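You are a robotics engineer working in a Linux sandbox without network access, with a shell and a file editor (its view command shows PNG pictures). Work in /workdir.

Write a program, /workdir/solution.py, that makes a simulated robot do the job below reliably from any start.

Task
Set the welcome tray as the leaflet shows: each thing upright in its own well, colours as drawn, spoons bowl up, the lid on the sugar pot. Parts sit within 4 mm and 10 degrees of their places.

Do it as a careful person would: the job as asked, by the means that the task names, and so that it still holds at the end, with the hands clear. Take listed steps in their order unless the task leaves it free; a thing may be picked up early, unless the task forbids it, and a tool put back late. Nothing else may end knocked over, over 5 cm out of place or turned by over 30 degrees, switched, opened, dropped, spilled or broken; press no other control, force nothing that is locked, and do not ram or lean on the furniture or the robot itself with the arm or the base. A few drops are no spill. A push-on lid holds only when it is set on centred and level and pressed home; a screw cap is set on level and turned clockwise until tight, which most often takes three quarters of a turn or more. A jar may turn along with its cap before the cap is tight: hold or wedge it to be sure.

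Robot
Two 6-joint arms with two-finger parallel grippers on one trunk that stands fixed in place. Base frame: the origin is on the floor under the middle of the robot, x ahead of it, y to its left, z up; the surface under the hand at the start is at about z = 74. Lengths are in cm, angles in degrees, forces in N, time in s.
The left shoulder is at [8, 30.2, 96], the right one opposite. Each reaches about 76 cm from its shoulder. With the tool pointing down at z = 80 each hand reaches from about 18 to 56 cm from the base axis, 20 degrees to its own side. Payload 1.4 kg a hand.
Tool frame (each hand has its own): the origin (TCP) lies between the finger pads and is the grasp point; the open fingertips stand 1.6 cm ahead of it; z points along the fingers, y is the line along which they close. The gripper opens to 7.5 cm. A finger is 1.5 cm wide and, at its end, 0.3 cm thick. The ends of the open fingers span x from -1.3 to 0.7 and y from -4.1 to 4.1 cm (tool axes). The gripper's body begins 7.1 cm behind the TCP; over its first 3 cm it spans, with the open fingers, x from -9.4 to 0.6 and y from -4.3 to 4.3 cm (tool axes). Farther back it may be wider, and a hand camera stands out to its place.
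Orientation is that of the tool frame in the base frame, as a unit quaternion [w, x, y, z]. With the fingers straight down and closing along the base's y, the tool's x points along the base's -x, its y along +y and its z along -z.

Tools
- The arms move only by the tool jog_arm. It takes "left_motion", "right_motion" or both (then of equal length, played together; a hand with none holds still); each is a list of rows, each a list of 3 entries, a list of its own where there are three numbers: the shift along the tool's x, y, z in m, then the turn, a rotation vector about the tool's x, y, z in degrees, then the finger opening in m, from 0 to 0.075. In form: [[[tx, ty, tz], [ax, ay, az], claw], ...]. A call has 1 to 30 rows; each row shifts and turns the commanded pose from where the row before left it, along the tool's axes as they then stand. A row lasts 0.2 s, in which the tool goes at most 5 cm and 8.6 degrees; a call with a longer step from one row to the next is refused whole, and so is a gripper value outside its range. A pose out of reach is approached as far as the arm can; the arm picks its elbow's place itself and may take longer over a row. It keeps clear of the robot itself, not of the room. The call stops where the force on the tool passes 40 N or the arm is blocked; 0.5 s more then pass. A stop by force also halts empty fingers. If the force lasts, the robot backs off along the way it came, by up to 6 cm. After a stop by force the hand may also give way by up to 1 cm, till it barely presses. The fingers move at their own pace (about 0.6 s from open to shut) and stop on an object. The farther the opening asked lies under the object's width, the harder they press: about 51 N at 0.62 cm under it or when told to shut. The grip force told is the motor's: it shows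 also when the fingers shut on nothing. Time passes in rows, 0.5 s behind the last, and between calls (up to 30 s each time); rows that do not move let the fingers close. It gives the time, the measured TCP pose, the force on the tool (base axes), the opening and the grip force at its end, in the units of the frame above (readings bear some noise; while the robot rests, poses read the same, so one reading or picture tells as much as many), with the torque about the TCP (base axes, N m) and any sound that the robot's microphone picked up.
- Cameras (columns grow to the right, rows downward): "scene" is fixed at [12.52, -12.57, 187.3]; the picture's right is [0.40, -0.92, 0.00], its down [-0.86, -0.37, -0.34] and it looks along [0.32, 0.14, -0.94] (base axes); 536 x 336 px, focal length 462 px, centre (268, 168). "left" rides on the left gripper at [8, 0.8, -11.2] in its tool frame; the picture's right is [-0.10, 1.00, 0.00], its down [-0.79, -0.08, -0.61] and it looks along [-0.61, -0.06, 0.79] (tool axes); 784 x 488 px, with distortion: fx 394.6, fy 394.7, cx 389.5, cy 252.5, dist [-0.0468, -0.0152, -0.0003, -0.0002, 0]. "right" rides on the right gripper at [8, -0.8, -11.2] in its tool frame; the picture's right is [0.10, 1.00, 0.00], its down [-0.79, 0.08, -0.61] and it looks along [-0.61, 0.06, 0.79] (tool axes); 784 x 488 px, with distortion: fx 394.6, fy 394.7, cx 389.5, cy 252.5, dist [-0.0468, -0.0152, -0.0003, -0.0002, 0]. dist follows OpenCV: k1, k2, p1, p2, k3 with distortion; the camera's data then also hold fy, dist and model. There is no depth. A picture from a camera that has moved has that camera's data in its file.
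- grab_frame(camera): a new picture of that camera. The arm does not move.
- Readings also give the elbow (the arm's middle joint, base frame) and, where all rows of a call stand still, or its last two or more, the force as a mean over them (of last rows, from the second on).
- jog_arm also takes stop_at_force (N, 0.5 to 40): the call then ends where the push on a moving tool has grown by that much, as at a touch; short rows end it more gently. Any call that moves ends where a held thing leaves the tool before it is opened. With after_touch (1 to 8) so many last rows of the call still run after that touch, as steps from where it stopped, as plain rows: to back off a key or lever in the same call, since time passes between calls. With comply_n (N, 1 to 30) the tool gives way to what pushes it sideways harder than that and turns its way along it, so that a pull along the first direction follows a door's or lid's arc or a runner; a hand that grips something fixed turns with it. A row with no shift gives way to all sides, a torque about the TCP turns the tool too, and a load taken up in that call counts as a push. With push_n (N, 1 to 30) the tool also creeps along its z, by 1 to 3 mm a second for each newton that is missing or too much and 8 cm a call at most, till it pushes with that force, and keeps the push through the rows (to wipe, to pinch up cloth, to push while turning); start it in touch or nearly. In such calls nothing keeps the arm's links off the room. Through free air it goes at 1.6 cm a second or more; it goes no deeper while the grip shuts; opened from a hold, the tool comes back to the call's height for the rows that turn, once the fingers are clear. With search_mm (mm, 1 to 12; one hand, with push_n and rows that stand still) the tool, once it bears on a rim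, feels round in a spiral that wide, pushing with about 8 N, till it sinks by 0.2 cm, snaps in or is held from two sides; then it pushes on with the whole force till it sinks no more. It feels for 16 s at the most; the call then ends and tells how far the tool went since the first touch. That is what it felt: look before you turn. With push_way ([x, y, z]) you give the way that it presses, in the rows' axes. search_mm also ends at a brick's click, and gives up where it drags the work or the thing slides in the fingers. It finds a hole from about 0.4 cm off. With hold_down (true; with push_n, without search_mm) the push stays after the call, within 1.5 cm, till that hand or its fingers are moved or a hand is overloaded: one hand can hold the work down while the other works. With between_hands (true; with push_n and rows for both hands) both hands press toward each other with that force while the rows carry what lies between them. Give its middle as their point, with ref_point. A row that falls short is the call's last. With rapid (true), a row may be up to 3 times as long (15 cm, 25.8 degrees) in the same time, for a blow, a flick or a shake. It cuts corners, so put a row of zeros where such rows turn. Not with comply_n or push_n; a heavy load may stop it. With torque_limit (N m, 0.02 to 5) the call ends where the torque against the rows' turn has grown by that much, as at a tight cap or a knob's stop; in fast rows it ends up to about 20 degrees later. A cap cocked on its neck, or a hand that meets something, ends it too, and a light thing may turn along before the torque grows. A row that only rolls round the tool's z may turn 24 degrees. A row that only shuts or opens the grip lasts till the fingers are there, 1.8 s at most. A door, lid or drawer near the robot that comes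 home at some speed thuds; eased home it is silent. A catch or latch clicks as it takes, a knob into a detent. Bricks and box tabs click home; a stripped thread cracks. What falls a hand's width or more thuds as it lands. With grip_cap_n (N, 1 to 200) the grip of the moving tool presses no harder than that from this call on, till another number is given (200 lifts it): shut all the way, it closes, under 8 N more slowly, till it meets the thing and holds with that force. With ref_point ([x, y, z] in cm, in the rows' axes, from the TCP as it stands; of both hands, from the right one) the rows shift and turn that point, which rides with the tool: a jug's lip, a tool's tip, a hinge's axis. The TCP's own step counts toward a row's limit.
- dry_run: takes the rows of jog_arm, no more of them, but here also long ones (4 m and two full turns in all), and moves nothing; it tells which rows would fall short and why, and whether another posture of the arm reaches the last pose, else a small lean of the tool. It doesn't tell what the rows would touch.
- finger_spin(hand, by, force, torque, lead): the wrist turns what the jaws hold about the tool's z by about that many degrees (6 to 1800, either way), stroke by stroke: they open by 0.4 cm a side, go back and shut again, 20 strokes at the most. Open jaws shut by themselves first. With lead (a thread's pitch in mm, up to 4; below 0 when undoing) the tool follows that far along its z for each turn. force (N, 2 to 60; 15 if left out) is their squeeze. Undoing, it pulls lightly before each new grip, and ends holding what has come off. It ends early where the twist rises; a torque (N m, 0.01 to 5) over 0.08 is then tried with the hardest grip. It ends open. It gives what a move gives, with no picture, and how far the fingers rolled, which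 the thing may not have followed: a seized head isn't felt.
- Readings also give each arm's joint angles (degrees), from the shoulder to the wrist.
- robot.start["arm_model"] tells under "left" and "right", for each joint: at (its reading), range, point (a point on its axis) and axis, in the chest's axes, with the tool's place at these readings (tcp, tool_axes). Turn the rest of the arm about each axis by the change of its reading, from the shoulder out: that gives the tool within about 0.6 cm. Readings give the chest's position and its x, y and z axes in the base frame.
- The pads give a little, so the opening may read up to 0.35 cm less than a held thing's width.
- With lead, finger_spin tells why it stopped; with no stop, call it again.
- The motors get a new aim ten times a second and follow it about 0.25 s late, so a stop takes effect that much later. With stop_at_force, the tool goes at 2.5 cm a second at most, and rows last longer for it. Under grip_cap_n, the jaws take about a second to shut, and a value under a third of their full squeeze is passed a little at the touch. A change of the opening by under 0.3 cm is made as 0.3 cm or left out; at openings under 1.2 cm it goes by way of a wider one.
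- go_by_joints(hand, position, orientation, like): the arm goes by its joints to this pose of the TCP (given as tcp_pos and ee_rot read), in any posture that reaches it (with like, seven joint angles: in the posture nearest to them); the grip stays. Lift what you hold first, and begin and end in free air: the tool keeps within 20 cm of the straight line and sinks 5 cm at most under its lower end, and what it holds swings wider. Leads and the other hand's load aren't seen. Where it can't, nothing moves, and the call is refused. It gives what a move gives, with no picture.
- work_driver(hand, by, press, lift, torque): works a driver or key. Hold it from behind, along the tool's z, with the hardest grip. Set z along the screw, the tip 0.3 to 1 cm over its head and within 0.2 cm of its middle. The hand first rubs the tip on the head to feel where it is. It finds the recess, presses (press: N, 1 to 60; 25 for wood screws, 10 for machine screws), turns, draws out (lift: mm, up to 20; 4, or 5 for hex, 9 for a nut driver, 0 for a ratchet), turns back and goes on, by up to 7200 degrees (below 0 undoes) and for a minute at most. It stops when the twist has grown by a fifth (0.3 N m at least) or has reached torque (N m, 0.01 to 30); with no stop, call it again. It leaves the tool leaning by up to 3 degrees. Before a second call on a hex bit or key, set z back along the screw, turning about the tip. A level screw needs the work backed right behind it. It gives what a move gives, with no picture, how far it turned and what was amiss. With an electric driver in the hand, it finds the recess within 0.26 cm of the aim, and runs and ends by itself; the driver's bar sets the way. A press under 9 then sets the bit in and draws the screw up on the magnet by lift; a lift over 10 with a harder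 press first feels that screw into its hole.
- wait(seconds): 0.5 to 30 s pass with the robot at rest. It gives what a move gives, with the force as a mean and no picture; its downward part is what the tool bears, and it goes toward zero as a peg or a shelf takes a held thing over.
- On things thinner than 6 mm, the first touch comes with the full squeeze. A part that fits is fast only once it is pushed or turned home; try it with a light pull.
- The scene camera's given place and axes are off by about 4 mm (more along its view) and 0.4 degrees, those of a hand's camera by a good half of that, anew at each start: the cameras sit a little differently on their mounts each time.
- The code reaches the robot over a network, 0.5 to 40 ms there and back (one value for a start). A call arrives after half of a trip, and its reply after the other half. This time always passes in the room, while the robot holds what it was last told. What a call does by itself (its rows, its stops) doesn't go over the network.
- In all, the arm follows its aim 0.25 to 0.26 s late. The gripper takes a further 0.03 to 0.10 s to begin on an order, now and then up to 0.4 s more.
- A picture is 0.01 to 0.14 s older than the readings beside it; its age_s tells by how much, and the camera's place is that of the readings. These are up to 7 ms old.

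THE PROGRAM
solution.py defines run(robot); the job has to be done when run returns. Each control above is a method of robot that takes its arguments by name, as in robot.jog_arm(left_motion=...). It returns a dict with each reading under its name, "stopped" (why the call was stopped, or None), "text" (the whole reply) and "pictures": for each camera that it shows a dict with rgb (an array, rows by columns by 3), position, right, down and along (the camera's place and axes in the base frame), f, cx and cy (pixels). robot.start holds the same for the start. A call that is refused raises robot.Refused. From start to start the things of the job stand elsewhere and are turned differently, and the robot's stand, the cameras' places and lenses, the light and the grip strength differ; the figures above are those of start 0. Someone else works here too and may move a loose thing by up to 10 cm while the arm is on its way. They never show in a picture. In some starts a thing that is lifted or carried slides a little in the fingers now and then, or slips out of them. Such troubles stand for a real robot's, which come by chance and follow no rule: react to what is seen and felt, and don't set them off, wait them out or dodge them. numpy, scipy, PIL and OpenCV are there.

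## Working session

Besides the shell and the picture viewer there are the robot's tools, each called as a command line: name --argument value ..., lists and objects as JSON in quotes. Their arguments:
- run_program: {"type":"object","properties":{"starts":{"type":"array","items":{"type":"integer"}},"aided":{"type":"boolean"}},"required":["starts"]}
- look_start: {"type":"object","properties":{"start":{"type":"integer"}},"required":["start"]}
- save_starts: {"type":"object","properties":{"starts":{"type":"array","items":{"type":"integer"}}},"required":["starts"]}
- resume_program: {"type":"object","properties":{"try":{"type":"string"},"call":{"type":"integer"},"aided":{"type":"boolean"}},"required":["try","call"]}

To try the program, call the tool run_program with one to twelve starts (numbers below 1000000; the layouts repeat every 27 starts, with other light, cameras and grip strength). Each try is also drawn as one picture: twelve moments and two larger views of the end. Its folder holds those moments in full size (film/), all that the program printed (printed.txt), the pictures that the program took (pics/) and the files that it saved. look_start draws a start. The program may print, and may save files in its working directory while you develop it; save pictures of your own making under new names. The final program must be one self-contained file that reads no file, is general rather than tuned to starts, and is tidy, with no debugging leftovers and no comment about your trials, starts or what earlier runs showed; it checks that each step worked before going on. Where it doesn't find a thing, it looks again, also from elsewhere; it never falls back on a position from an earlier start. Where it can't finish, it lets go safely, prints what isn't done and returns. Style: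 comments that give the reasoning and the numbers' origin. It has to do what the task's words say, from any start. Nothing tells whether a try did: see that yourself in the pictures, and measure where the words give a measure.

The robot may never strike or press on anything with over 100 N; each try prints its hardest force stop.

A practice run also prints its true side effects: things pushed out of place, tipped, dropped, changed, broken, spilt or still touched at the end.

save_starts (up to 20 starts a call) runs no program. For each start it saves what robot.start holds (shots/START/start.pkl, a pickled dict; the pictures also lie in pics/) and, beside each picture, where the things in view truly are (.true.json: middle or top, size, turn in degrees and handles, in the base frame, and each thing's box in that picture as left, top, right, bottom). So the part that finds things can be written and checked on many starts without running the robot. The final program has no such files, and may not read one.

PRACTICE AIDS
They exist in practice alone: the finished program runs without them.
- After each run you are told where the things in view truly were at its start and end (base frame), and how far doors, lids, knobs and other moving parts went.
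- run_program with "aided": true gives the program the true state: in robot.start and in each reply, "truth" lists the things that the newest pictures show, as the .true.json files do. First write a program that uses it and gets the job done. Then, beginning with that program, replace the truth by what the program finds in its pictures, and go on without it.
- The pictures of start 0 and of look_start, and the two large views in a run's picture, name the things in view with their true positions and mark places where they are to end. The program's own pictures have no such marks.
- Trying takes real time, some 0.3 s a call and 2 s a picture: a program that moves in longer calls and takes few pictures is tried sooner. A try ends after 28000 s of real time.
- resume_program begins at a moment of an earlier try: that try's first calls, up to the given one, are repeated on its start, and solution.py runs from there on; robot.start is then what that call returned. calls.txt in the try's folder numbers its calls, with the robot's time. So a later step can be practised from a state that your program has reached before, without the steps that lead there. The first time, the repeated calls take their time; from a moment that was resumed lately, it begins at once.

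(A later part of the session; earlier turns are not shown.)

```bash
cd /workdir; cat src/50_arm.py
```

```text
# ------------------------------------------------------------------------------------- an arm

class Calibration:
    """Kalman filter for how an arm's true pose differs from what its motors read."""

    # Standard deviations beforehand, sized to the errors of some millimetres and 2 to 6 degrees.
    OFFSET, SAG, PLAY, FOOT, MOUNT, DRIFT = (slice(*s) for s in ((0, 6), (6, 12), (12, 18), (18, 24), (24, 30), (30, 36)))
    SIGMA = np.r_[1.2, 0.8, 0.8, 2.0, 2.0, 2.5,         # zero of each joint
                  0.01, 0.1, 0.1, 0.25, 0.25, 0.1,      # sag, in degrees per N m of the arm's weight
                  [0.07] * 6,                           # backlash
                  0.8, 0.8, 0.4, 0.5, 0.6, 0.6,         # the arm's foot against the tray
                  [0.25] * 3, [0.25] * 3,               # the camera on the hand
                  [0.04] * 3, [0.07] * 3]               # the rest, which changes with the posture

    def __init__(self, foot):
        self.nominal_foot = foot
        self.state = np.zeros(len(self.SIGMA))
        self.doubt = np.diag(self.SIGMA ** 2)
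        self.sightings = 0

    @property
    def foot(self):
        return nudge(self.nominal_foot, self.state[self.FOOT])

    @property
    def mount_error(self):
        return nudge(np.eye(4), self.state[self.MOUNT])

    @staticmethod
    def axes(frames):
        return np.stack([f[..., :3, k] for f, k in zip(frames, (2, 1, 1, 1, 2, 0))], -2)

    def weight_torques(self, frames):
        """Of the links' rough masses (kg) on each joint, in N m."""
        joints = np.stack([f[..., :3, 3] for f in frames[:6]], -2)
        hand = frames[5][..., :3, 3] + 6 * frames[5][..., :3, 0]
        loads = (((joints[..., 1, :] + joints[..., 2, :]) / 2, 1.5, 2), ((joints[..., 2, :] + joints[..., 3, :]) / 2, 1.0, 3),
                 (joints[..., 4, :], 0.5, 4), (hand, 1.0, 6))
        moment = sum(np.cross(at[..., None, :] - joints, -0.0981 * mass * Z) * (np.arange(6) < borne_by)[:, None]
                     for at, mass, borne_by in loads)
        return (moment * self.axes(frames)).sum(-1)

    def joint_error(self, q, play=0.0):
        s = self.state
        return s[self.OFFSET] + s[self.SAG] * self.weight_torques(forward(q)) + s[self.PLAY] * play

    def predict(self, q, play, mount):
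        """The camera's pose at the joint readings q, and its derivative by the state."""
        frames = [self.foot @ f for f in forward(q + self.joint_error(q, play))]
        tool = frames[6]
        camera = nudge(tool @ self.mount_error @ mount, self.state[self.DRIFT])
        eye = camera[:3, 3]
        joints = np.array([np.r_[np.cross(axis, eye - f[:3, 3]) * np.radians(1), axis]
                           for f, axis in zip(frames, self.axes(frames))]).T
        return camera, np.hstack([joints, joints * self.weight_torques(frames), joints * play, lever(eye - self.foot[:3, 3]),
                                  lever(eye - tool[:3, 3]) @ np.kron(np.eye(2), tool[:3, :3]), np.eye(6)])

    def moved(self, by):
        """What was learnt about the drift fades over some 30 degrees of joint travel."""
        keep = np.ones(len(self.state))
        keep[self.DRIFT] = np.exp(-np.linalg.norm(by) / 30)
        self.state *= keep
        self.doubt = self.doubt * np.outer(keep, keep) + np.diag(self.SIGMA ** 2 * (1 - keep ** 2))

    def learn(self, slope, step, information):
        """Takes in a fit that moved the camera by `step` from the prediction."""
        # No picture is trusted beyond 0.2 mm and 0.04 degrees; the first ones less, as the
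        # derivatives are still taken some degrees away from the truth.
        floor = spread(0.02, 0.04) * (100 if self.sightings < 2 else 1)
        before = slope @ self.doubt @ slope.T
        pull = (information + inv(before)) @ step
        gain = self.doubt @ slope.T @ inv(np.eye(6) + information @ (before + floor))
        self.state = self.state + gain @ pull
        self.doubt = self.doubt - gain @ information @ slope @ self.doubt
        self.doubt = (self.doubt + self.doubt.T) / 2
        self.sightings += 1


SQUEEZE = 20.0          # N; light cartons bear it.  The spoon and the card get twice that, lest they swivel.
# Friction leaves each joint about so many degrees short of its aim.
LAG = np.array([0.12, 0.38, 0.22, 0.27, 0.27, 0.17])


class Arm:
    """One arm.  `joints`, `tool` and all targets are true values; only `read` and `aim` are the motors'."""

    def __init__(self, robot, name, base):
        self.robot, self.name = robot, name
        self.foot_in_base = shift(6, 30 * SIDE[name], 96)
        self.calibration = Calibration(base @ self.foot_in_base)
        self.play = np.zeros(6)
        self.reply = robot.start
        self.read = self.aim = self.to_joints(self.reading())
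        self.dragged = self.aim             # where friction alone would have left the joints
        self.width = self.opening = min(robot.start[name + "_width"], FULLY_OPEN)
        picture = robot.start["pictures"][name]
        self.lens = Lens(picture)
        self.given_mount = inv(self.reading()) @ camera_pose(picture)
        self.mount = self.given_mount       # the camera's true pose on the fingers' frame
        self.mat_rgb = None
        self.load = None                    # the thing in the hand
        self.hold = None                    # its pose in the tool's frame
        self.gripped = 0.0                  # the opening at which it is held; 0 once it has slipped out
        self.parked = False
        self.other = None                   # the other arm

    def reading(self):
        w, x, y, z = self.reply[self.name + "_ee_rot"]
        m = shift(*self.reply[self.name + "_tcp_pos"])
        m[:3, :3] = Rotation.from_quat([x, y, z, w]).as_matrix()
        return m

    def to_joints(self, tool_in_base):
        return inverse(inv(self.foot_in_base) @ tool_in_base)

    def note(self, read):
        """Takes a new joint reading.  Backlash changes sides within 0.3 degrees of travel."""
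        if np.isfinite(read).all():
            self.play = np.clip(self.play + (read - self.read) / 0.3, -1, 1)
            self.calibration.moved(read - self.read)
            self.read = read

    @property
    def flange(self):
        """From the end of the kinematic chain to the fingers' frame."""
        return self.calibration.mount_error @ self.given_mount @ inv(self.mount)

    @property
    def tool(self):
        return self.calibration.predict(self.read, self.play, self.given_mount)[0] @ inv(self.mount)

    @property
    def joints(self):
        return self.read + self.calibration.joint_error(self.read, self.play)

    def pose_at(self, q):
        return self.calibration.foot @ forward(q)[6] @ self.flange

    def solve(self, tools):
        return inverse(inv(self.calibration.foot) @ tools @ inv(self.flange))

    @property
    def stops(self):
        """The joints' lowest and highest angles; the true ones and the readings both have to keep within the ranges."""
        offset = self.calibration.state[Calibration.OFFSET]
        return JOINT_LOW + np.maximum(offset, 0), JOINT_HIGH + np.minimum(offset, 0)

    def slack(self, q):
        """Degrees to the nearest joint stop; -inf beyond reach."""
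        low, high = self.stops
        return np.nan_to_num(np.minimum(q - low, high - q).min(-1), nan=-np.inf)

    def within_reach(self, column):
        """Joint angles for column coordinates; the wrist is drawn in and tilted where it has to be."""
        low, high = self.stops
        column, reach = np.array(column), np.hypot(*to_column(low + 1)[1:3])
        column[..., 1] = np.minimum(column[..., 1], np.sqrt(np.maximum(reach ** 2 - column[..., 2] ** 2, 0)))
        q = from_column(column)
        q[..., 3] = np.clip(q[..., 3], low[3] + 1, high[3] - 1)
        return q

    def raised(self, q, by):
        return self.within_reach(to_column(q) + (0, 0, by, 0, 0, 0))

    def for_motors(self, q):
        return q - self.calibration.joint_error(q, self.play)

    def rows(self, aims):
        tools = forward(np.vstack([self.aim, aims]))[6]
        steps = inv(tools[:-1]) @ tools[1:]
        spins = Rotation.from_matrix(steps[:, :3, :3]).as_rotvec(degrees=True)
        return {self.name + "_motion": [[(s[:3, 3] / 100).tolist(), r.tolist(), self.opening / 100]
                                        for s, r in zip(steps, spins)]}

    def send(self, aims, **options):
        """Plays motor aims, one a row; raises Trouble if the arm was stopped or has lost its load."""
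        self.parked, aims = False, np.array(aims)
        for _ in range(12):
            self.reply = self.robot.jog_arm(**self.rows(aims[:30]), **options)
            self.width, stopped = self.reply[self.name + "_width"], self.reply["stopped"] or ""
            self.dragged = functools.reduce(lambda q, aim: np.clip(q, aim - LAG, aim + LAG), aims[:30], self.read)
            self.note(self.to_joints(self.reading()))
            self.aim = self.read if stopped else aims[:30][-1]
            # The robot also says so when a thing only shifts, as the card does when it snaps into line.
            gone = "left the tool" in stopped
            least = 0.04 if self.gripped < 1 else self.gripped - 0.6 if gone else 0.3
            if self.gripped and self.width < least:
                self.gripped = 0.0
                raise Trouble(f"the {self.load.name} slipped out of the fingers")
            if gone:
                aims = self.paced(aims[np.linalg.norm(aims - self.read, axis=1).argmin():], 1.0)
            elif stopped:
                raise Trouble(f"the {self.name} arm {stopped}")
            elif not len(aims := aims[30:]):
                return
        raise Trouble(f"the {self.name} arm keeps stopping")

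    def trim(self, most):
        """After a move through free air, half of the miss is put down to sag and drift, which last."""
        miss = np.clip(between(*forward([self.dragged, self.read])[6]), -most, most)
        aim = inverse(nudge(forward(self.aim)[6], miss - np.clip(miss / 2, -0.25, 0.25)))
        self.aim = aim if np.isfinite(aim).all() else self.aim

    def paced(self, aims, pace):
        """Rows along a dense path of motor aims, of `pace` cm or 7.5 degrees at most.

        They start gently and end more gently still, so that the soft arm comes to rest without swinging.
        """
        aims = np.vstack([self.aim, aims])
        tools = forward(aims)[6]
        steps = inv(tools[:-1]) @ tools[1:]
        spin = np.degrees(Rotation.from_matrix(steps[:, :3, :3]).magnitude())
        time = np.r_[0, np.cumsum(np.maximum(np.linalg.norm(steps[:, :3, 3], axis=1) / pace, spin / 7.5) + 1e-6)]
        for count in itertools.count(2):
            k = np.arange(count)
            ticks = np.cumsum(np.minimum(np.minimum((k + 1) / 2.5, ((count - k) / 3.5) ** 1.5), 1))
            if ticks[-1] >= time[-1]:
                ticks = np.r_[ticks / ticks[-1], 1] * time[-1]
                return np.stack([np.interp(ticks, time, column) for column in aims.T], 1)

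    def follow(self, path, pace=4.0):
        """Travels along a dense path of joint angles."""
        self.send(self.paced(self.for_motors(path), pace))
        # Sag explains a centimetre; beyond that the controller has held the arm back.
        if np.linalg.norm(forward(self.aim)[6][:3, 3] - forward(self.read)[6][:3, 3]) > 2:
            self.aim = self.read
            raise Trouble(f"the {self.name} arm fell short")
        self.trim(np.inf)

    def rise(self, by):
        self.follow(np.linspace(self.joints, self.raised(self.joints, by), 8), 2.0)

    def travel_to(self, poses):
        """By how much the motors have to turn for the tool to go from where it is to these poses."""
        path = self.solve(np.array([self.tool, *poses]))
        if self.slack(path[1:]).min() < -4 or not np.isfinite(path).all():
            raise Trouble(f"the {self.name} arm does not reach there")
        return self.for_motors(path[1:]) - self.for_motors(path[0])

    def glide(self, target, pace=1.2, touching=False):
        """Moves the tool straight to a pose near by, leading each joint by its lag.

        Against something in the way it presses with about 0.5 N for each millimetre left to go.
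        """
        here, times = self.tool, np.linspace(0, 1, 7)[1:]
        path = self.read + self.travel_to([nudge(here, t * between(here, target)) for t in times])
        lead = LAG * np.clip((path[-1] - self.read) / 0.05, -1, 1)
        push = self.aim - np.clip(self.aim, self.read - LAG, self.read + LAG)
        self.send(self.paced(path + lead + np.outer(1 - times, push), pace))
        if not touching:
            self.trim(0.5)

    def stir(self, radius):
        """Circles about the present aim, so that a thing pressed on a rim finds the opening."""
        angles = np.radians(np.arange(0, 481, 40))
        radii = radius * np.minimum(np.minimum(angles, angles[::-1]) / 1.2, 1)
        self.send(self.aim + self.travel_to(shift(radii * np.cos(angles), radii * np.sin(angles)) @ self.tool))

    def relax(self):
        """Takes off whatever push the arm exerts; friction keeps it where it is."""
        self.send(self.paced([self.read], 1.0))

    def open(self, opening, rows=2):
        self.opening, self.gripped = float(min(opening, FULLY_OPEN)), 0.0
        self.send([self.aim] * rows)

    def shut(self, force):
        self.opening = 0.0
        self.send([self.aim] * 4, grip_cap_n=force)

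    def allows(self, path):
        """Whether the controller, which keeps the arm off the robot itself, would follow this path."""
        aims = self.paced(self.for_motors(path), 2.5)
        aims = aims[np.unique(np.linspace(0, len(aims) - 1, 30).round().astype(int))]
        try:
            return "fall short" not in self.robot.dry_run(**self.rows(aims))["text"]
        except self.robot.Refused:
            return False

    def balls(self):
        """Balls that cover the hand and what it holds."""
        balls = hand_balls(max(self.width, self.opening))
        if self.load:
            points = apply(self.hold, self.load.kind.bumpers)
            balls = np.vstack([balls, np.c_[points, np.zeros(len(points))]])
        return balls

    def bulk(self, q):
        """Balls (x, y, z, radius) in the tray's frame that cover the arm in a posture, bar its fingers."""
        joints = [(self.calibration.foot @ frame)[:3, 3] for frame in forward(q)[1:5]]
        links = np.vstack([np.linspace(a, b, 7) for a, b in zip(joints, joints[1:])])
        hand = SHUT_HAND[SHUT_HAND[:, 3] > 0]
        return np.r_[np.c_[links, np.full(len(links), 5.0)], np.c_[apply(self.pose_at(q), hand[:, :3]), hand[:, 3] + 0.6]]

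    def fingers(self):
        """The fingers as blockers."""
        tool = self.tool
        return [(Solid(corners), tool, 0.08) for corners in finger_pieces(self.width)]

    def look(self, blockers):
        """Takes a picture, finds the camera's true pose from it and improves the calibration."""
        picture = self.robot.grab_frame(camera=self.name)["pictures"][self.name]
        self.note(self.to_joints(camera_pose(picture) @ inv(self.given_mount)))
        cal, other = self.calibration, self.other
        guess, slope = cal.predict(self.read, self.play, self.given_mount)
        view = View(picture, guess)
        view.read, view.play = self.read, self.play
        view.with_fingers = self.lens.free_mask(self.mount) & view.beside(
            (ball[:3] + ball[3] * SIGHTS[::5], 0) for ball in other.bulk(other.joints))
        view.free = view.with_fingers & self.lens.free_mask(self.mount, self.width) & view.beside(
            (apply(other.tool, corners), 0.2) for corners in finger_pieces(other.width))
        blockers = blockers + [(solid, arm.tool @ arm.hold, 0.4) for arm in (self, other) if arm.load for solid in arm.load.kind.solids]
        unsure = np.sqrt(np.trace((slope @ cal.doubt @ slope.T)[3:, 3:]))
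        # Should the picture not fit, the arm may have been bent by a touch, or the mat been pushed.
        for tries, wider, pushed, least in ((60 if unsure > 2 else 8 if unsure > 0.6 else 1, 1, 0, 20), (12, 6, 0, 45), (40, 2, 1.2, 90)):
            doubt = cal.doubt.copy()
            doubt[cal.FOOT, cal.FOOT] += spread((pushed, pushed, 0), (0, 0, pushed))
            information, count, share = align(view, guess, wider * slope @ doubt @ slope.T, blockers, tries)
            # While the arm is uncalibrated, only a wide view of the wells rules out a false fit.
            if share > 0.5 and count > (120 if unsure > 2 else least):
                cal.doubt = doubt
                cal.learn(slope, between(guess, view.pose), information)
                break
        view.pose = cal.predict(self.read, self.play, self.given_mount)[0]
        self.mat_rgb = view.classify(self.mat_rgb)
        return view

    def realign(self, view, blockers):
        """Sets the pose of an earlier view anew, with all that has been learnt since."""
        cal = copy.deepcopy(self.calibration)
        cal.moved(np.inf)
        guess, slope = cal.predict(view.read, view.play, self.given_mount)
        if align(view, guess, slope @ cal.doubt @ slope.T, blockers)[2] < 0.5:
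            view.pose = guess
        self.mat_rgb = view.classify(self.mat_rgb)

    def find_fingers(self, views):
        """Fits the camera's place on the hand to the open fingers, which alone stay sharp in the views' mean."""
        mean = copy.copy(views[0])
        mean.rgb = np.mean([view.rgb for view in views], 0, dtype=np.float32)
        mean.free, mean.pose = self.lens.free_mask(), self.given_mount.copy()
        parts = []
        for side in (1, -1):
            corners = (FINGER_OUTLINE + self.width / 2 * Y) * (1, side, 1)
            for a, b, count in zip(corners, corners[1:], (14, 8, 3, 2, 10, 16)):
                parts += [(a + (b - a) * (k + 0.5) / count, side * unit(b - a)) for k in range(count)]
        points, along = np.array(parts).transpose(1, 0, 2)
        outward = unit(np.cross(along, points - mean.eye))
        outward *= np.sign(outward[25, 2])          # point 25 is on a fingertip's end
        for span in narrowing(14) + [2.5] * 2:
            found, across, weight = mean.edges(points, along, outward, span, lambda c, *_: -c.sum(-1) / 1.7)
            miss, slope = mean.linearise(points, mean.eye, found, across)
            slope, w, firm = slope[:, :3], robust(miss, weight, span), np.eye(3) / 0.25 ** 2
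            pull = slope.T * w @ miss + firm @ (self.given_mount[:3, 3] - mean.eye)
            mean.pose[:3, 3] += np.linalg.solve(slope.T * w @ slope + firm, pull)
        self.mount = mean.pose


def route(arm, start, end, room, balls, margin=1.5):
    """A dense path of joint angles between two postures that keeps clear of the room, or None.

    The lowest path is preferred, since a thing that slips out of the fingers then falls least.
    """
    a, b = to_column(start), to_column(end)
    ends = arm.pose_at(np.array([start, end]))
    clear = np.minimum(room.clearance(ends, balls), margin) - 0.1
    for rise, pull_in in ((0, 0), (2, 0), (4, 0), (6, 0), (8, 0), (11, 0), (8, 6), (12, 6), (15, 10), (18, 14)):
        top = max(a[2], b[2]) + rise
        first, last = a.copy(), b.copy()
        first[2] = last[2] = top
        t = np.linspace(0, 1, 36)[:, None]
        across = first + (last - first) * t - pull_in * np.sin(np.pi * t) * (0, 1, 0, 0, 0, 0)
        up, down = (np.linspace(*pair, 2 + int(abs(pair[0][2] - pair[1][2]))) for pair in ((a, first), (last, b)))
        path = arm.within_reach(np.vstack([up, across, down]))
        path[0], path[-1] = start, end
        if arm.slack(path[2:-2]).min() < min(0, *arm.slack(path[[0, -1]])) or not np.isfinite(path).all():
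            continue
        # Near its ends a path may be as tight as they are.
        poses = arm.pose_at(path)
        aside = np.linalg.norm(poses[:, None, :2, 3] - ends[:, :2, 3], axis=-1) + abs(path[:, None, 5] - path[[0, -1], 5]) / 10
        if (room.clearance(poses, balls) >= np.minimum((clear + 0.5 * np.maximum(aside - 0.3, 0)).min(1), margin)).all():
            return path
    return None
```

```bash
cd /workdir/dev; cat gr.py; cat sm.py; cat spy.py; cat res.sh; python gr.py 025_start2 150 163 2>&1 | cut -c1-600 | head -60
```

```text
# gripper trace: gr.py RUN a b
import pickle,sys
run=sys.argv[1];a,b=map(int,sys.argv[2:4])
f=open(f'/workdir/runs/{run}/log.pkl','rb');n=0
while n<b:
    name,kw,r=pickle.load(f)
    if name in('start','note'): continue
    n+=1
    if n<a or name!='jog_arm': continue
    s='left' if 'left_motion' in kw else 'right';m=kw[s+'_motion']
    print(n,r['t'],len(m),'cmd',round(m[-1][2]*100,2),'cap',kw.get('grip_cap_n',''),'w',r[s+'_width'],'f',r[s+'_finger_force'],r[s+'_tcp_pos'],r[s+'_contact_force'],(r['stopped'] or '')[:60],r.get('sound') or '')
# one line per step ; -q: only steps with something odd
import sys,re,glob
def rd(r): return r if '/' in r else '/workdir/runs/'+r if 'start' in r else sorted(glob.glob(f'/workdir/runs/*_start{r}'))[-1]
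quiet='-q' in sys.argv
for r in [a for a in sys.argv[1:] if a!='-q']:
    t=open(rd(r)+'/log.txt').read();print('##',rd(r).split('/')[-1],t.strip().split('\n')[-1])
    B=re.split(r'\n(?= *\d+ ===== )',t)
    for l in B[0].split('\n'):
        if re.search('PRINT|Error|SEARCHED',l): print(l)
    for b in B[1:]:
        L=b.split('\n');o=[L[0].replace('===== ','').split(' cpu')[0].strip()+':'];st=0;odd=False;last=''
        for i,l in enumerate(L[1:]):
            if 'PICK' in l:
                m=re.search(r'PICK (.*) (left|right).*lean (\S+) w(\S+)',l);o.append(('' if m[1] in o[0] else f'({m[1]})')+f'{m[2][0].upper()}{m[3]}w{m[4]}')
            elif ' stir' in l: st+=1
            elif ' PUT' in l: st=0;o.append('>'+re.search(r'lean (\S+)',l)[1]+('' if re.search(r'\] (1\.\d|0\.\d) lean',l) else 'spot'))
            elif ' DOWN' in l:
                o.append('*'*st+('' if 'True' in l else l.split()[2]));odd|=st>1 or 'True' not in l;st=0
                c=[x for x in L[i+1:i+9] if 'confirm' in x];last=c[0] if c else ''
            elif 'SLID' in l: o.append('slid');odd=True
            elif 'PRINT' in l: o.append('*'*st+'!'+l.split('PRINT')[1].split(':',1)[-1]+';');st=0;odd|='tray is set' not in l
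            elif 'REFUSED' in l: o.append('r')
            elif 'SEARCHED' in l: o.append('S'+l.split('missing')[1].replace(' []',''))
            elif 'Error' in l or 'ABORT' in l: o.append(l);odd=True
        if last: o.append(re.sub(r'\[[^\]]*\] ?(?=err)','',re.split(r'(?=True|False|None)',last)[1]).replace('  ',' '));odd|='True' not in last
        if odd or not quiet: print(' '.join(x for x in o if x))
# ---- dev logging
import traceback as _tb
np.set_printoptions(precision=2,suppress=True,linewidth=200)
_NAME={'blue tea carton':'blue tea','green tea carton':'green tea','yellow tea carton':'yellow tea','shortbread packet':'shortbread','small milk bottle':'milk','mini red jam jar':'red jam','mini orange jam jar':'orange jam','mini purple jam jar':'purple jam','gold coffee capsule':'gold capsule','teal coffee capsule':'teal capsule','blue rimmed cup':'cup','coffee spoon':'spoon','green sugar pot':'pot','sugar pot lid':'lid','welcome card':'card'}
class _G: f=None; R=None; J=None; o=None; pic=0; al=[]; troubles=0; budget=2200; maxtr=14
class _Abort(BaseException): pass
def _log(*a): _print(f'{_G.R.n:4d}',*a,file=_G.f,flush=True)
_print=print
def print(*a,**k):
    _log('PRINT',*a); _G.troubles+=1
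    if str(a[0]).startswith(('Not done','The tray')): _print(*a,**k)
def _wrap(cls,name,after=None,before=None):
    f=getattr(cls,name)
    def g(self,*a,**k):
        b=before(self,*a,**k) if before else None
        r=f(self,*a,**k)
        if after: after(self,r,b,*a,**k)
        return r
    setattr(cls,name,g)
def _truth(th):
    T=_G.R.truth
    if not T: return ''
    if _G.o is None:
        sp=[t for t in _G.R.start['truth'] if t['name']=='coffee spoon']
        if not sp: return ''
        s=max(sp,key=lambda t:t['centre'][1])
        _G.o=np.array([round((s['centre'][0]-2.4)/5)*5+2.4-9.55+.3,round((s['centre'][1]+.2)/5)*5-.2+23.0-.27,0])
    c=[t for t in T if _NAME.get(t['name'])==th.name]
    if not c: return ''
    p=th.centre+(1.05*th.pose[:3,0] if th.name=='cup' else 0)
    t=min(c,key=lambda t:np.linalg.norm(t['centre']-_G.o-p))
    return f"err{p-(t['centre']-_G.o)} tilt {angle_between(th.pose[:3,2],Z):.0f}/{t['tilt']}"
_align=align
def align(view,guess,doubt,blockers,tries=1):
    r=_align(view,guess,doubt,blockers,tries); _G.al.append(f'{r[1]}/{r[2]:.2f} d{np.linalg.norm(between(guess,view.pose)[:3]):.2f},{np.linalg.norm(between(guess,view.pose)[3:]):.2f}'); return r
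def _snap(view=None):
    _G.R.note('state',pic=_G.pic,pose=None if view is None else view.pose,things=[(t.name,t.pose,t.seat) for t in _G.J.things],extra=None if view is None else dict(free=np.packbits(view.free),wf=np.packbits(view.with_fingers),arms={a.name:dict(tool=a.tool,width=a.width,hold=a.hold,load=_G.J.things.index(a.load) if a.load in _G.J.things else None,parked=a.parked,mat=a.mat_rgb) for a in _G.J.arms},base=_G.J.base,o=_G.o))
def _a_look(arm,v,b,*a):
    _G.pic+=1; v.pic=_G.pic; _log('  pic',_G.pic,arm.name,*_G.al); _snap(v)
_wrap(Arm,'look',_a_look,lambda *a:_G.al.clear())
_wrap(Arm,'glide',lambda arm,r,b,t,*a,**k:_log('   glide',b,'miss',between(t,arm.tool)[:3],f'{np.linalg.norm(between(t,arm.tool)[3:]):.1f}',(arm.tool@arm.hold)[:3,3] if arm.load else ''),lambda arm,t,*a,**k:between(arm.tool,t)[:3])
_wrap(Arm,'stir',lambda arm,r,b,x:_log('   stir',x,(arm.tool@arm.hold)[:3,3]))
_wrap(Arm,'shut',lambda arm,r,b,*f:_log('  shut',f,arm.width,arm.reply[arm.name+'_finger_force']))
_wrap(Arm,'allows',lambda arm,r,b,p:None if r else _log('  REFUSED',arm.name,p[-1],arm.pose_at(p[-1])[:3,3]))
_wrap(Arm,'find_fingers',lambda arm,r,b,v:_log('mount',arm.mount[:3,3]-arm.given_mount[:3,3],arm.calibration.state[:24]))
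_examine=examine
def examine(*a,**k):
    _G.seen=_examine(*a,**k); return _G.seen
def _a_conf(J,r,b,th,views):
    s=_G.seen
    if s: _log('  confirm',th.name,r,th.seat or '',f'c{s.colour:.2f} s{s.share:.2f} d{np.linalg.norm(s.centre-b):.2f}',th.centre if th.seat else '',_truth(th)); _snap()
def _b_conf(J,th,v):
    _G.seen=None; return th.centre
_wrap(Job,'confirm',_a_conf,_b_conf)
def _a_load(J,r,b,arm,**k):
    m=shift(*arm.load.kind.middle); _log('  load','SLID' if r else '',f's{arm.load.share:.2f} w{arm.width} dh',between(b@m,arm.hold@m),'foot',arm.load.pose[:3,3],_truth(arm.load)); _snap()
_wrap(Job,'check_load',_a_load,lambda J,arm,**k:arm.hold)
_lean=lambda T:np.degrees(np.arctan2(-T[2,0],-T[2,2]))
_wrap(Job,'approach',None,lambda J,arm,th,pose,g:_log('PICK',th.name,arm.name,th.centre,f"lean {_lean(pose@g['tool']):.0f} w{g['width']} site",apply(g['tool'],np.array([-.2,0,.6])),arm.solve(pose@g['tool']).round()))
_wrap(Job,'set_down',lambda J,r,b,arm,t,d:_log(' DOWN',r,(arm.tool@arm.hold)[:3,3]-t[:3,3]),lambda J,arm,t,d:_log(' PUT',t[:3,3],d,f'lean {_lean(t@inv(arm.hold)):.0f}',arm.solve(t@inv(arm.hold)).round()))
def _check(*a):
    if _G.R.n>_G.budget or _G.troubles>_G.maxtr: raise _Abort()
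_wrap(Job,'fulfil',None,lambda J,s:None if J.placed(s) else _log('=====',s,f'cpu {_tm.process_time():.0f}'))
_wrap(Job,'advance',None,_check)
_wrap(Job,'search',lambda J,r,b:(_log('SEARCHED, missing',J.missing),_snap()),lambda J:(_check(),_log('SEARCH',J.missing)))
_wrap(Job,'survey',lambda J,r,b:([_log(' found',t.name,t.seat or '',t.centre,f"c{t.colour:.2f} s{t.share:.2f}",_truth(t)) for t in J.things],_snap()))
_wrap(Job,'__init__',lambda J,*a:setattr(_G,'J',J))
_run=run
def run(robot):
    _G.R=Rec(robot); _G.f=open('log.txt','w')
    if globals().get('_RES'):
        p=_pk.load(open(_RES.rsplit('/',1)[0]+'/log.pkl','rb'))[2]['pictures']
        _G.R.start={**robot.start,'pictures':{k:{**v,'rgb':cv2.imdecode(v['rgb'],1)} for k,v in p.items()}}
    try: _run(_G.R)
    except _Abort: _log('ABORT'); _print('aborted')
    except Exception: _log(_tb.format_exc()); _print('Error')
    _log('END',f'cpu {_tm.process_time():.0f}')
_wrap(Job,'slot_in',lambda J,r,b,arm,s,t:_log(' DOWN',r,(arm.tool@arm.hold)[:3,3]-SEATS[s][0][:3,3]),lambda J,arm,s,t:_log(' PUT',SEATS[s][0][:3,3],SEATS[s][1],f'lean {t:.0f}',arm.solve(askew(s,t)@inv(arm.hold)).round()))

def _a_wit(J,r,b,arm):
    c=apply(arm.tool@arm.hold,arm.load.kind.middle);e=[c-(a.tool@a.mount)[:3,3] for a in (arm,arm.other)]
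    _log('  witness','NONE' if arm.other.parked else f'dist {np.linalg.norm(e[1]):.0f} angle {angle_between(*e):.0f} slant {angle_between(e[1],-Z):.0f}',f'cpu {_tm.process_time()-b:.1f}')
_wrap(Job,'call_witness',_a_wit,lambda *a:_tm.process_time())
# ---- saved states for resume_program
_AF=('play','read','aim','dragged','width','opening','given_mount','mount','mat_rgb','parked','foot_in_base')
def _save(J,step):
    _pk.dump(dict(step=step,n=_G.R.n,pic=_G.pic,o=_G.o,base=J.base,rng=J.rng,last=J.last_seen,things=[(t.name,t.pose,t.seat,t.doubted) for t in J.things],
        arms=[(dict(a.calibration.__dict__),{k:getattr(a,k) for k in _AF},a.lens.__dict__) for a in J.arms]),open(f'job_{_G.R.n}.pk','wb'))
_wrap(Job,'fulfil',None,lambda J,s:None if J.placed(s) else _save(J,s))
def _restore(J,path):
    S=_pk.load(open(path,'rb')); _G.R.n,_G.pic,_G.o=S['n'],S['pic'],S['o']; J.base,J.rng,J.last_seen=S['base'],S['rng'],S['last']
    for n,p,s,d in S['things']:
        J.things.append(Thing(n,p,s)); J.things[-1].doubted=d
    for a,(c,f,l) in zip(J.arms,S['arms']):
        a.calibration.__dict__.update(c); a.__dict__.update(f); a.lens.__dict__.update(l); a.reply=_G.R.start
    return S['step']
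# res.sh RUN N [again] [budget]: build for resume
python build.py rec spy ${5:-xc}; echo "_RES='/workdir/runs/$1/job_$2.pk';_AGAIN=${3:-1};_CB=${4:-200}" >> ../solution.py
150 253.4 4 cmd 0.0 cap  w 2.12 f 16.9 [49.17, 0.7, 80.93] [-2.7, 1.2, 0.0]  
151 254.5 2 cmd 3.8 cap  w 3.82 f 0.0 [49.21, 0.62, 80.93] [-2.2, 2.0, -0.4]  
152 256.4 7 cmd 3.8 cap  w 3.82 f 0.1 [49.25, 0.72, 83.72] [0.8, 0.1, -0.5]  
153 258.2 6 cmd 3.8 cap  w 3.82 f 0.0 [48.54, 2.09, 85.58] [-4.2, 2.4, -4.1]  
154 259.3 3 cmd 7.5 cap  w 7.5 f 0.1 [46.44, -7.92, 94.58] [-0.8, -1.1, 2.2]  
155 261.1 6 cmd 3.8 cap  w 3.82 f 0.1 [48.44, 3.06, 88.83] [-2.8, 3.5, -9.4]  
157 265.7 20 cmd 7.5 cap  w 7.5 f 0.1 [24.2, -51.38, 98.56] [1.3, -1.5, 1.0]  
161 268.5 11 cmd 4.2 cap  w 4.22 f 0.1 [49.37, 21.83, 88.17] [0.7, -0.9, 1.2]  
162 270.1 5 cmd 4.2 cap  w 4.22 f 0.1 [49.11, 21.9, 89.14] [0.0, -0.7, -1.3]  
```

```bash
cd /workdir; cat src/20_world.py src/25_kinds.py
```

```text
# ------------------------------------------------------------------------- the fixed furniture
# All of it is measured from pictures, in the tray's frame.

TABLE_Z, MAT_Z, TRAY_Z, RACK_Z = 74.0, 75.2, 77.4, 77.2
TRAY = ((-11.3, 11.3), (-18.0, 18.0))
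MAT = ((-21.1, 11.0), (-42.9, 42.9))
RACK = ((7.4, 11.0), (-42.0, -20.5))
TABLE = ((-25.5, 14.0), (-57.0, 57.0))               # the part of it where things may lie
FURNITURE = [block(*TRAY, (MAT_Z, TRAY_Z)), block(*MAT, (TABLE_Z, MAT_Z)), block(*RACK, (MAT_Z, RACK_Z))]
CLOTHS = ((14.0, 40.0), (-60.0, -2.0), 79.5)         # the duster and the shirts behind the mat
LEAFLET = np.array([0.866, 0.0, -0.5, 25.3])         # it leans back by 30 degrees and stands behind this plane
LEAFLET_SPAN = (-3.0, 48.0)
PLATFORM = ((-9.0, 15.6), (-42.0, 42.0), 85.2)       # the arms' common foot plate, in the base frame

# The wells in the leaflet's order: x, y, depth, then the radius, or half the length along x and along y.
WELLS = {
    "blue tea": (6.05, 14.2, 1.6, 1.2, 2.4), "green tea": (6.05, 8.4, 1.6, 1.2, 2.4), "yellow tea": (6.05, 2.6, 1.6, 1.2, 2.4),
    "shortbread 1": (6.05, -3.6, 1.6, 0.9, 1.6), "shortbread 2": (6.05, -8.0, 1.6, 0.9, 1.6), "milk": (6.05, -14.2, 1.6, 2.2),
    "card": (10.25, 2.0, 1.6, 0.16, 4.6),
    "red jam": (-0.75, 14.2, 1.4, 2.1), "orange jam": (-0.75, 8.0, 1.4, 2.1), "purple jam": (-0.75, 1.8, 1.4, 2.1),
    "pot": (-0.15, -5.4, 1.2, 2.7), "spoon 1": (-0.55, -11.4, 1.8, 0.2, 0.48), "spoon 2": (-0.55, -15.4, 1.8, 0.2, 0.48),
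    "gold capsule 1": (-7.55, 15.2, 1.2, 1.63), "teal capsule 1": (-7.55, 10.2, 1.2, 1.63),
    "gold capsule 2": (-7.55, 5.2, 1.2, 1.63), "teal capsule 2": (-7.55, 0.2, 1.2, 1.63),
    "cup 1": (-7.35, -5.8, 1.2, 2.92), "cup 2": (-7.35, -14.0, 1.2, 2.92),
}
# The rack's slots, in which the spoons and the card stand at first.
SLOTS = {"spoon 3": (9.27, -22.75, 1.6, 0.2, 0.48), "spoon 4": (9.27, -27.55, 1.6, 0.2, 0.48), "card 2": (9.07, -36.75, 1.6, 0.16, 4.6)}
STEPS = [step for well in WELLS for step in ((well, "lid") if well == "pot" else (well,))]

# Where a thing stands when it is seated, and how deep below the rim.  The cups' handles point to
# the robot.  The lid's plug reaches 0.7 cm into the pot, which is 4 cm high.
SEATS = {name: (shift(x, y, rim - depth) @ turn(Z, 180 * ("cup" in name)), depth)
         for holes, rim in ((WELLS, TRAY_Z), (SLOTS, RACK_Z)) for name, (x, y, depth, *_) in holes.items()}
SEATS["lid"] = (SEATS["pot"][0] @ shift(z=4.0 - 0.7), 0.7)


def sort_of(seat):
    return seat.rstrip(" 1234")


def inside(points, area, margin=0.0):
    (x0, x1), (y0, y1) = area[:2]
    x, y = points[..., 0], points[..., 1]
    return (x > x0 - margin) & (x < x1 + margin) & (y > y0 - margin) & (y < y1 + margin)


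def height_maps():
    """The furniture's height for each millimetre of the table: with the holes closed, and open.

    The holes are made 2.5 mm wider all round, so that a roughly known thing still sinks in.
    """
    xs, ys = (np.arange(low + 0.05, high, 0.1) for low, high in TABLE)
    points = grid(xs, ys).reshape(len(xs), len(ys), 2)
    tops = np.select([inside(points, TRAY), inside(points, RACK), inside(points, MAT)], [TRAY_Z, RACK_Z, MAT_Z], TABLE_Z)
    floors = tops.copy()
    for x, y, depth, *size in [*WELLS.values(), *SLOTS.values()]:
        off = abs(points - (x, y))
        floors[((off - size).max(-1) if len(size) == 2 else np.linalg.norm(off, axis=-1) - size[0]) < 0.25] -= depth
    return tops, floors


TOPS, FLOORS = height_maps()


def ground_height(points, heights=FLOORS):
    i, j = (np.clip((points[..., k] - TABLE[k][0]) * 10, 0, heights.shape[k] - 1).astype(int) for k in (0, 1))
    return heights[i, j]


def landmark_edges():
    """Points on the wells' rims and the furniture's outlines.

    A row holds the point, the outward direction, how the colour changes going inward, and when
    the point is on the outline: 0 always, 1 if its side faces the camera, -1 if it faces away.
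    """
    # A change of hue alone is not mistaken for the edge of a shadow.
    darker, redder = unit(np.array([[-1.0, -1, -1], [1, -0.2, -0.8]]))
    rows = []

    def sides(xs, ys, heights, changes, pitch):
        corners = np.array([(xs[0], ys[0]), (xs[0], ys[1]), (xs[1], ys[1]), (xs[1], ys[0]), (xs[0], ys[0])])
        for a, b, outward, change in zip(corners, corners[1:], (-X, Y, X, -Y), changes):
            count = int(np.ceil(np.linalg.norm(b - a) / pitch))
            for t, (z, when) in itertools.product((np.arange(count) + 0.5) / count, heights):
                if change is not None:
                    rows.append(np.r_[a + (b - a) * t, z, outward, change, when])

    for x, y, _, *size in WELLS.values():
        if len(size) == 1:
            for a in np.linspace(0, 2 * np.pi, 28, endpoint=False):
                outward = np.array([np.cos(a), np.sin(a), 0])
                rows.append(np.r_[(x, y, TRAY_Z) + size[0] * outward, outward, darker, 0])
        else:
            sides((x - size[0], x + size[0]), (y - size[1], y + size[1]), [(TRAY_Z, 0)], [darker] * 4, 0.6)
    sides(*TRAY, [(TRAY_Z, -1), (MAT_Z + 0.15, 1)], [redder, redder, darker, redder], 0.8)      # its shadow hides the foot
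    sides(*MAT, [(MAT_Z, -1), (TABLE_Z, 1)], [-redder] * 4, 1.0)
    sides(*RACK, [(RACK_Z, -1), (MAT_Z + 0.15, 1)], [redder, redder, None, None], 1.0)
    return np.array(rows)


LANDMARKS = landmark_edges()


# ------------------------------------------------------------------------------------ the hand
# A finger as the cameras show it: at each z of the tool, the x of its back edge and its
# thickness.  Its front edge is straight.

FINGER = np.array([(1.6, -0.4, 0.3), (0.0, -1.75, 0.5), (-1.45, -2.7, 0.7), (-3.2, -3.8, 1.45), (-4.4, -6.3, 2.1),
                   (-5.0, -9.6, 2.4), (-6.5, -9.6, 2.7)])
FINGER_FRONT = 0.7
FULLY_OPEN = 7.5
# Its silhouette in its own hand's camera: x, distance from the pad's face, z.
FINGER_OUTLINE = np.array([(-3.76, 0, -3.2), (-1.72, 0, 0.02), (-0.46, 0, 1.4), (0.6, 0, 1.42), (0.6, 0.28, 1.42),
                           (0.75, 0.66, -1.45), (0.75, 1.56, -3.6)])


def finger_pieces(width):
    """The corners of convex pieces that make up both fingers."""
    return [np.array([(x, side * (width / 2 + y), z) for z, back, thick in FINGER[k:k + 2]
                      for x in (back, FINGER_FRONT) for y in (0, thick)])
            for side in (1, -1) for k in range(len(FINGER) - 1)]


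def shut_hand():
    """Balls (x, y, z, radius, finger) that cover the hand: points on the fingers, larger ones behind."""
    balls = []
    for z in (1.6, 0.8, 0.0, -0.7, -1.45, -2.3, -3.2, -4.4, -5.0):
        back, thick = (np.interp(-z, -FINGER[:, 0], FINGER[:, k]) for k in (1, 2))
        for x in np.linspace(back, FINGER_FRONT, int(np.ceil((FINGER_FRONT - back) / 1.7)) + 1):
            balls += [(x, side * y, z, 0, side) for side in (1, -1) for y in (0, thick)]
    balls += [(x, y, -7.5, 1.2, 0) for x in (-8.6, -6, -3, -0.4) for y in (-3.6, -1.2, 1.2, 3.6)]      # slide rail
    balls += [(-8.3, 0, -9.6, 1.9, 0)] + [(-CRANK, 0, z, 3.0, 0) for z in (-11, -14, -17)]            # motors
    balls += [(x, 0, -12, 0.9, 0) for x in (0, 1.5, 3, 4.5, 6)]                                        # camera rod
    balls += [(8.3, y, -12, 1.8, 0) for y in (-0.8, 0.8)]                                              # camera
    return np.array(balls, float)


SHUT_HAND = shut_hand()


def hand_balls(width):
    """The hand's balls (x, y, z, radius) at an opening, or at each of an array of openings."""
    return SHUT_HAND[:, :4] + np.asarray(width)[..., None, None] / 2 * SHUT_HAND[:, 4:] * (0, 1, 0, 0)


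class Obstacles:
    """The room as upright prisms with rounded corners, so that straight up is always free."""

    def __init__(self, prisms):
        """A prism is x, y, heading, half length, half width, rounding radius, top."""
        self.prisms = np.array(prisms, float).reshape(-1, 7)

    def distance(self, points):
        """From each point to the nearest prism or the leaflet, up to 5 cm; negative inside."""
        flat = points.reshape(-1, 3).astype(np.float32)
        near = np.maximum(-(flat @ LEAFLET[:3] + LEAFLET[3]),
                          np.maximum(LEAFLET_SPAN[0] - flat[:, 1], flat[:, 1] - LEAFLET_SPAN[1]))
        near = np.minimum(near, flat[:, 2] - TABLE_Z)
        for x, y, heading, a, b, radius, top in self.prisms.tolist():
            size = np.hypot(a, b) + radius + 5
            i = np.nonzero((flat[:, 2] < top + 5) & (abs(flat[:, 0] - x) < size) & (abs(flat[:, 1] - y) < size))[0]
            dx, dy, dz = (flat[i] - np.float32([x, y, top])).T
            c, s = np.cos(np.radians(heading)), np.sin(np.radians(heading))
            u, v = abs(c * dx + s * dy) - a, abs(c * dy - s * dx) - b
            side = np.hypot(np.maximum(u, 0), np.maximum(v, 0)) + np.minimum(np.maximum(u, v), 0) - radius
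            gap = np.hypot(np.maximum(side, 0), np.maximum(dz, 0)) + np.minimum(np.maximum(side, dz), 0)
            near[i] = np.minimum(near[i], gap)
        return np.minimum(near, 5).reshape(points.shape[:-1])

    def clearance(self, poses, balls):
        """The least room (up to 2 cm or more) around balls that ride on each of the poses."""
        return (self.distance(apply(poses, balls[..., :3])) - balls[..., 3]).min(-1)


def prism(xs, ys, top, frame=np.eye(4)):
    x, y, _ = apply(frame, np.array([np.mean(xs), np.mean(ys), 0]))
    return (x, y, np.degrees(np.arctan2(frame[1, 0], frame[0, 0])), np.ptp(xs) / 2, np.ptp(ys) / 2, 0, top)


# --------------------------------------------------------------------------- the sorts of things

class Kind:
    """The shape and colours of one sort of thing.  Its origin is under its middle, x is its front."""

    def __init__(self, solids, marks=(), rests=(), symmetry=0, lines=()):
        """`marks` are (colour, test of points) pairs, `rests` the ways to lie beside standing upright.

        `symmetry` is how often it looks the same in a full turn about its z; 0 stands for round.
        `lines` are thin plates whose outlines show on its surface.
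        """
        self.solids, self.rests, self.symmetry = solids, [np.eye(4), *rests], symmetry
        self.hull = Solid(np.vstack([s.corners for s in solids]))
        self.height = self.hull.corners[:, 2].max()
        self.middle = np.array([0, 0, self.height / 2])
        self.stands = np.ptp(self.hull.corners[:, 0]) > 1          # a flatter thing falls over
        self.size = np.linalg.norm(self.hull.corners - self.middle, axis=1).max()
        self.outlined = [*solids, *lines]

        # Points on the surface, from a sequence that spreads any number of the first ones evenly.
        faces = np.vstack([s.corners[s.hull.simplices] for s in solids])
        owner = np.concatenate([np.full(len(s.hull.simplices), k) for k, s in enumerate(solids)])
        normals = np.vstack([s.hull.equations[:, :3] for s in solids])
        order = np.lexsort((np.arctan2(normals[:, 1], normals[:, 0]).round(2), normals[:, 2].round(1), owner))
        faces, owner, normals = faces[order], owner[order], normals[order]
        sides = faces[:, 1:] - faces[:, :1]
        area = np.cumsum(np.linalg.norm(np.cross(sides[:, 0], sides[:, 1]), axis=1)) / 2
        draws = (0.5 + np.arange(SKIN)[:, None] * np.array([0.618034, 0.414214, 0.732051])) % 1
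        k, uv = np.searchsorted(area, draws[:, 0] * area[-1]), draws[:, 1:]
        uv = np.where(uv.sum(1, keepdims=True) > 1, 1 - uv, uv)
        self.points = faces[k, 0] + (uv[..., None] * sides[k]).sum(1)
        self.areas = normals[k] * area[-1] / SKIN
        self.colours = np.array([COLOURS.index(s.colour) for s in solids])[owner[k]]
        for colour, test in marks:
            self.colours[test(*self.points.T)] = COLOURS.index(colour)
        self.bare = np.ones((len(SIGHTS), SKIN), bool)        # from which sides no other solid hides a point
        for (j, solid), (row, sight) in itertools.product(enumerate(solids * (len(solids) > 1)), zip(self.bare, SIGHTS)):
            row[owner[k] != j] &= ~solid.hides(np.eye(4), 100 * sight, self.points[owner[k] != j], 0.01)
        corners = self.hull.corners[self.hull.hull.vertices]
        self.bumpers = np.vstack([corners[::1 if len(corners) < 30 else 2], self.points[:120]])


SKIN = 1200
SIGHTS = np.array([turn(Z, 137.5 * k)[:3, :3] @ (np.sqrt(1 - z * z), 0, z) for k, z in enumerate(np.linspace(-1, 1, 200))])
ON_FACE, ON_SIDE, ON_HEAD = turn(Y, 90), turn(X, 90), turn(X, 180)


def carton(depth, width, height, colour, dot_z, dot_radius):
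    """The white dot on both faces tells the top from the bottom."""
    dot = ("white", lambda x, y, z: np.hypot(y, z - dot_z) < dot_radius)
    return Kind([block((-depth / 2, depth / 2), (-width / 2, width / 2), (0, height), colour)], [dot],
                [ON_FACE, ON_SIDE, ON_HEAD], 2)


def jar(colour):
    return Kind([lathe([(1.8, 0), (1.97, 0.2), (1.97, 3.3), (1.8, 3.5)], colour + " jam"),
                 lathe([(2.0, 3.5), (2.0, 4.3), (1.9, 4.4)], colour)], rests=[ON_FACE, ON_HEAD])


def capsule(colour):
    return Kind([lathe([(1.25, 0), (1.42, 0.17), (1.55, 2.88)], colour), lathe([(1.8, 2.88), (1.8, 3.0)], colour)],
                rests=[turn(Y, 84), ON_HEAD])


def rim(radius, height, colour):
    return lathe([(radius, height + 0.03), (radius, height + 0.04)], colour)


def oval(half_x, half_y, low, high, colour):
    a, b = np.radians(grid(np.arange(0, 360, 30), np.arange(-90, 91, 22.5))).T
    return Solid(np.c_[half_x * np.cos(b) * np.cos(a), half_y * np.cos(b) * np.sin(a),
                       (low + high + (high - low) * np.sin(b)) / 2], colour)


def slab(corners, thickness, colour):
    """A plate with these (x, z) corners."""
    return Solid([(x, side * thickness / 2, z) for x, z in corners for side in (1, -1)], colour)


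HANDLE = Kind([slab(corners, 0.55, "white") for corners in (
    [(2.85, 4.3), (2.85, 4.85), (4.4, 4.85), (4.4, 4.3)], [(4.4, 1.8), (4.4, 4.85), (4.95, 4.3), (4.95, 2.35)],
    [(2.85, 1.8), (2.85, 2.35), (4.4, 2.35), (4.4, 1.8)])])
KINDS = {
    **{colour + " tea": carton(2.2, 4.6, 6.4, colour, 4.95, 0.85) for colour in ("blue", "green", "yellow")},
    "shortbread": carton(1.6, 3.0, 7.6, "red", 6.35, 0.58),
    "milk": Kind([lathe([(1.9, 0), (2.1, 0.25), (2.1, 5.9), (1.8, 6.9), (1.3, 7.6)], "white"),
                  lathe([(1.42, 8.05), (1.42, 9.1), (1.35, 9.2)], "sky")], rests=[ON_FACE]),
    "card": Kind([block((-0.1, 0.1), (-4.5, 4.5), (0, 10.5), "paper")], rests=[ON_FACE], symmetry=1,
                 lines=[block((0.13 * side, 0.14 * side), (-4.1, 4.1), (0.4, 10.1), "paper") for side in (1, -1)]),
    **{colour + " jam": jar(colour) for colour in ("red", "orange", "purple")},
    "pot": Kind([lathe([(2.4, 0), (2.6, 0.2), (2.6, 3.9), (2.5, 4.0)], "celadon")],
                [("sugar", lambda x, y, z: (z > 3.9) & (np.hypot(x, y) < 2.2))], [ON_FACE], lines=[rim(2.2, 4.0, "celadon")]),
    "lid": Kind([lathe([(2.05, 0), (2.05, 0.7)], "celadon"), lathe([(2.6, 0.7), (2.6, 1.0), (0.7, 1.45)], "celadon"),
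                 lathe([(0.65, 1.45), (0.65, 2.55), (0.5, 2.7)], "celadon")], rests=[turn(Y, 140)]),
    "spoon": Kind([block((-0.1, 0.1), (-0.4, 0.4), (0, 7.6), "steel"), oval(0.25, 1.1, 7.3, 10.7, "steel")],
                  rests=[ON_FACE], symmetry=1),
    **{colour + " capsule": capsule(colour) for colour in ("gold", "teal")},
    "cup": Kind([lathe([(2.65, 0), (2.85, 0.25), (2.85, 5.7), (2.8, 5.8)], "white"), *HANDLE.solids],
                rests=[turn(X, 90) @ turn(Z, a) for a in (-35, 90, 215)] + [ON_HEAD], symmetry=1, lines=[rim(2.62, 5.8, "white")]),
}
```

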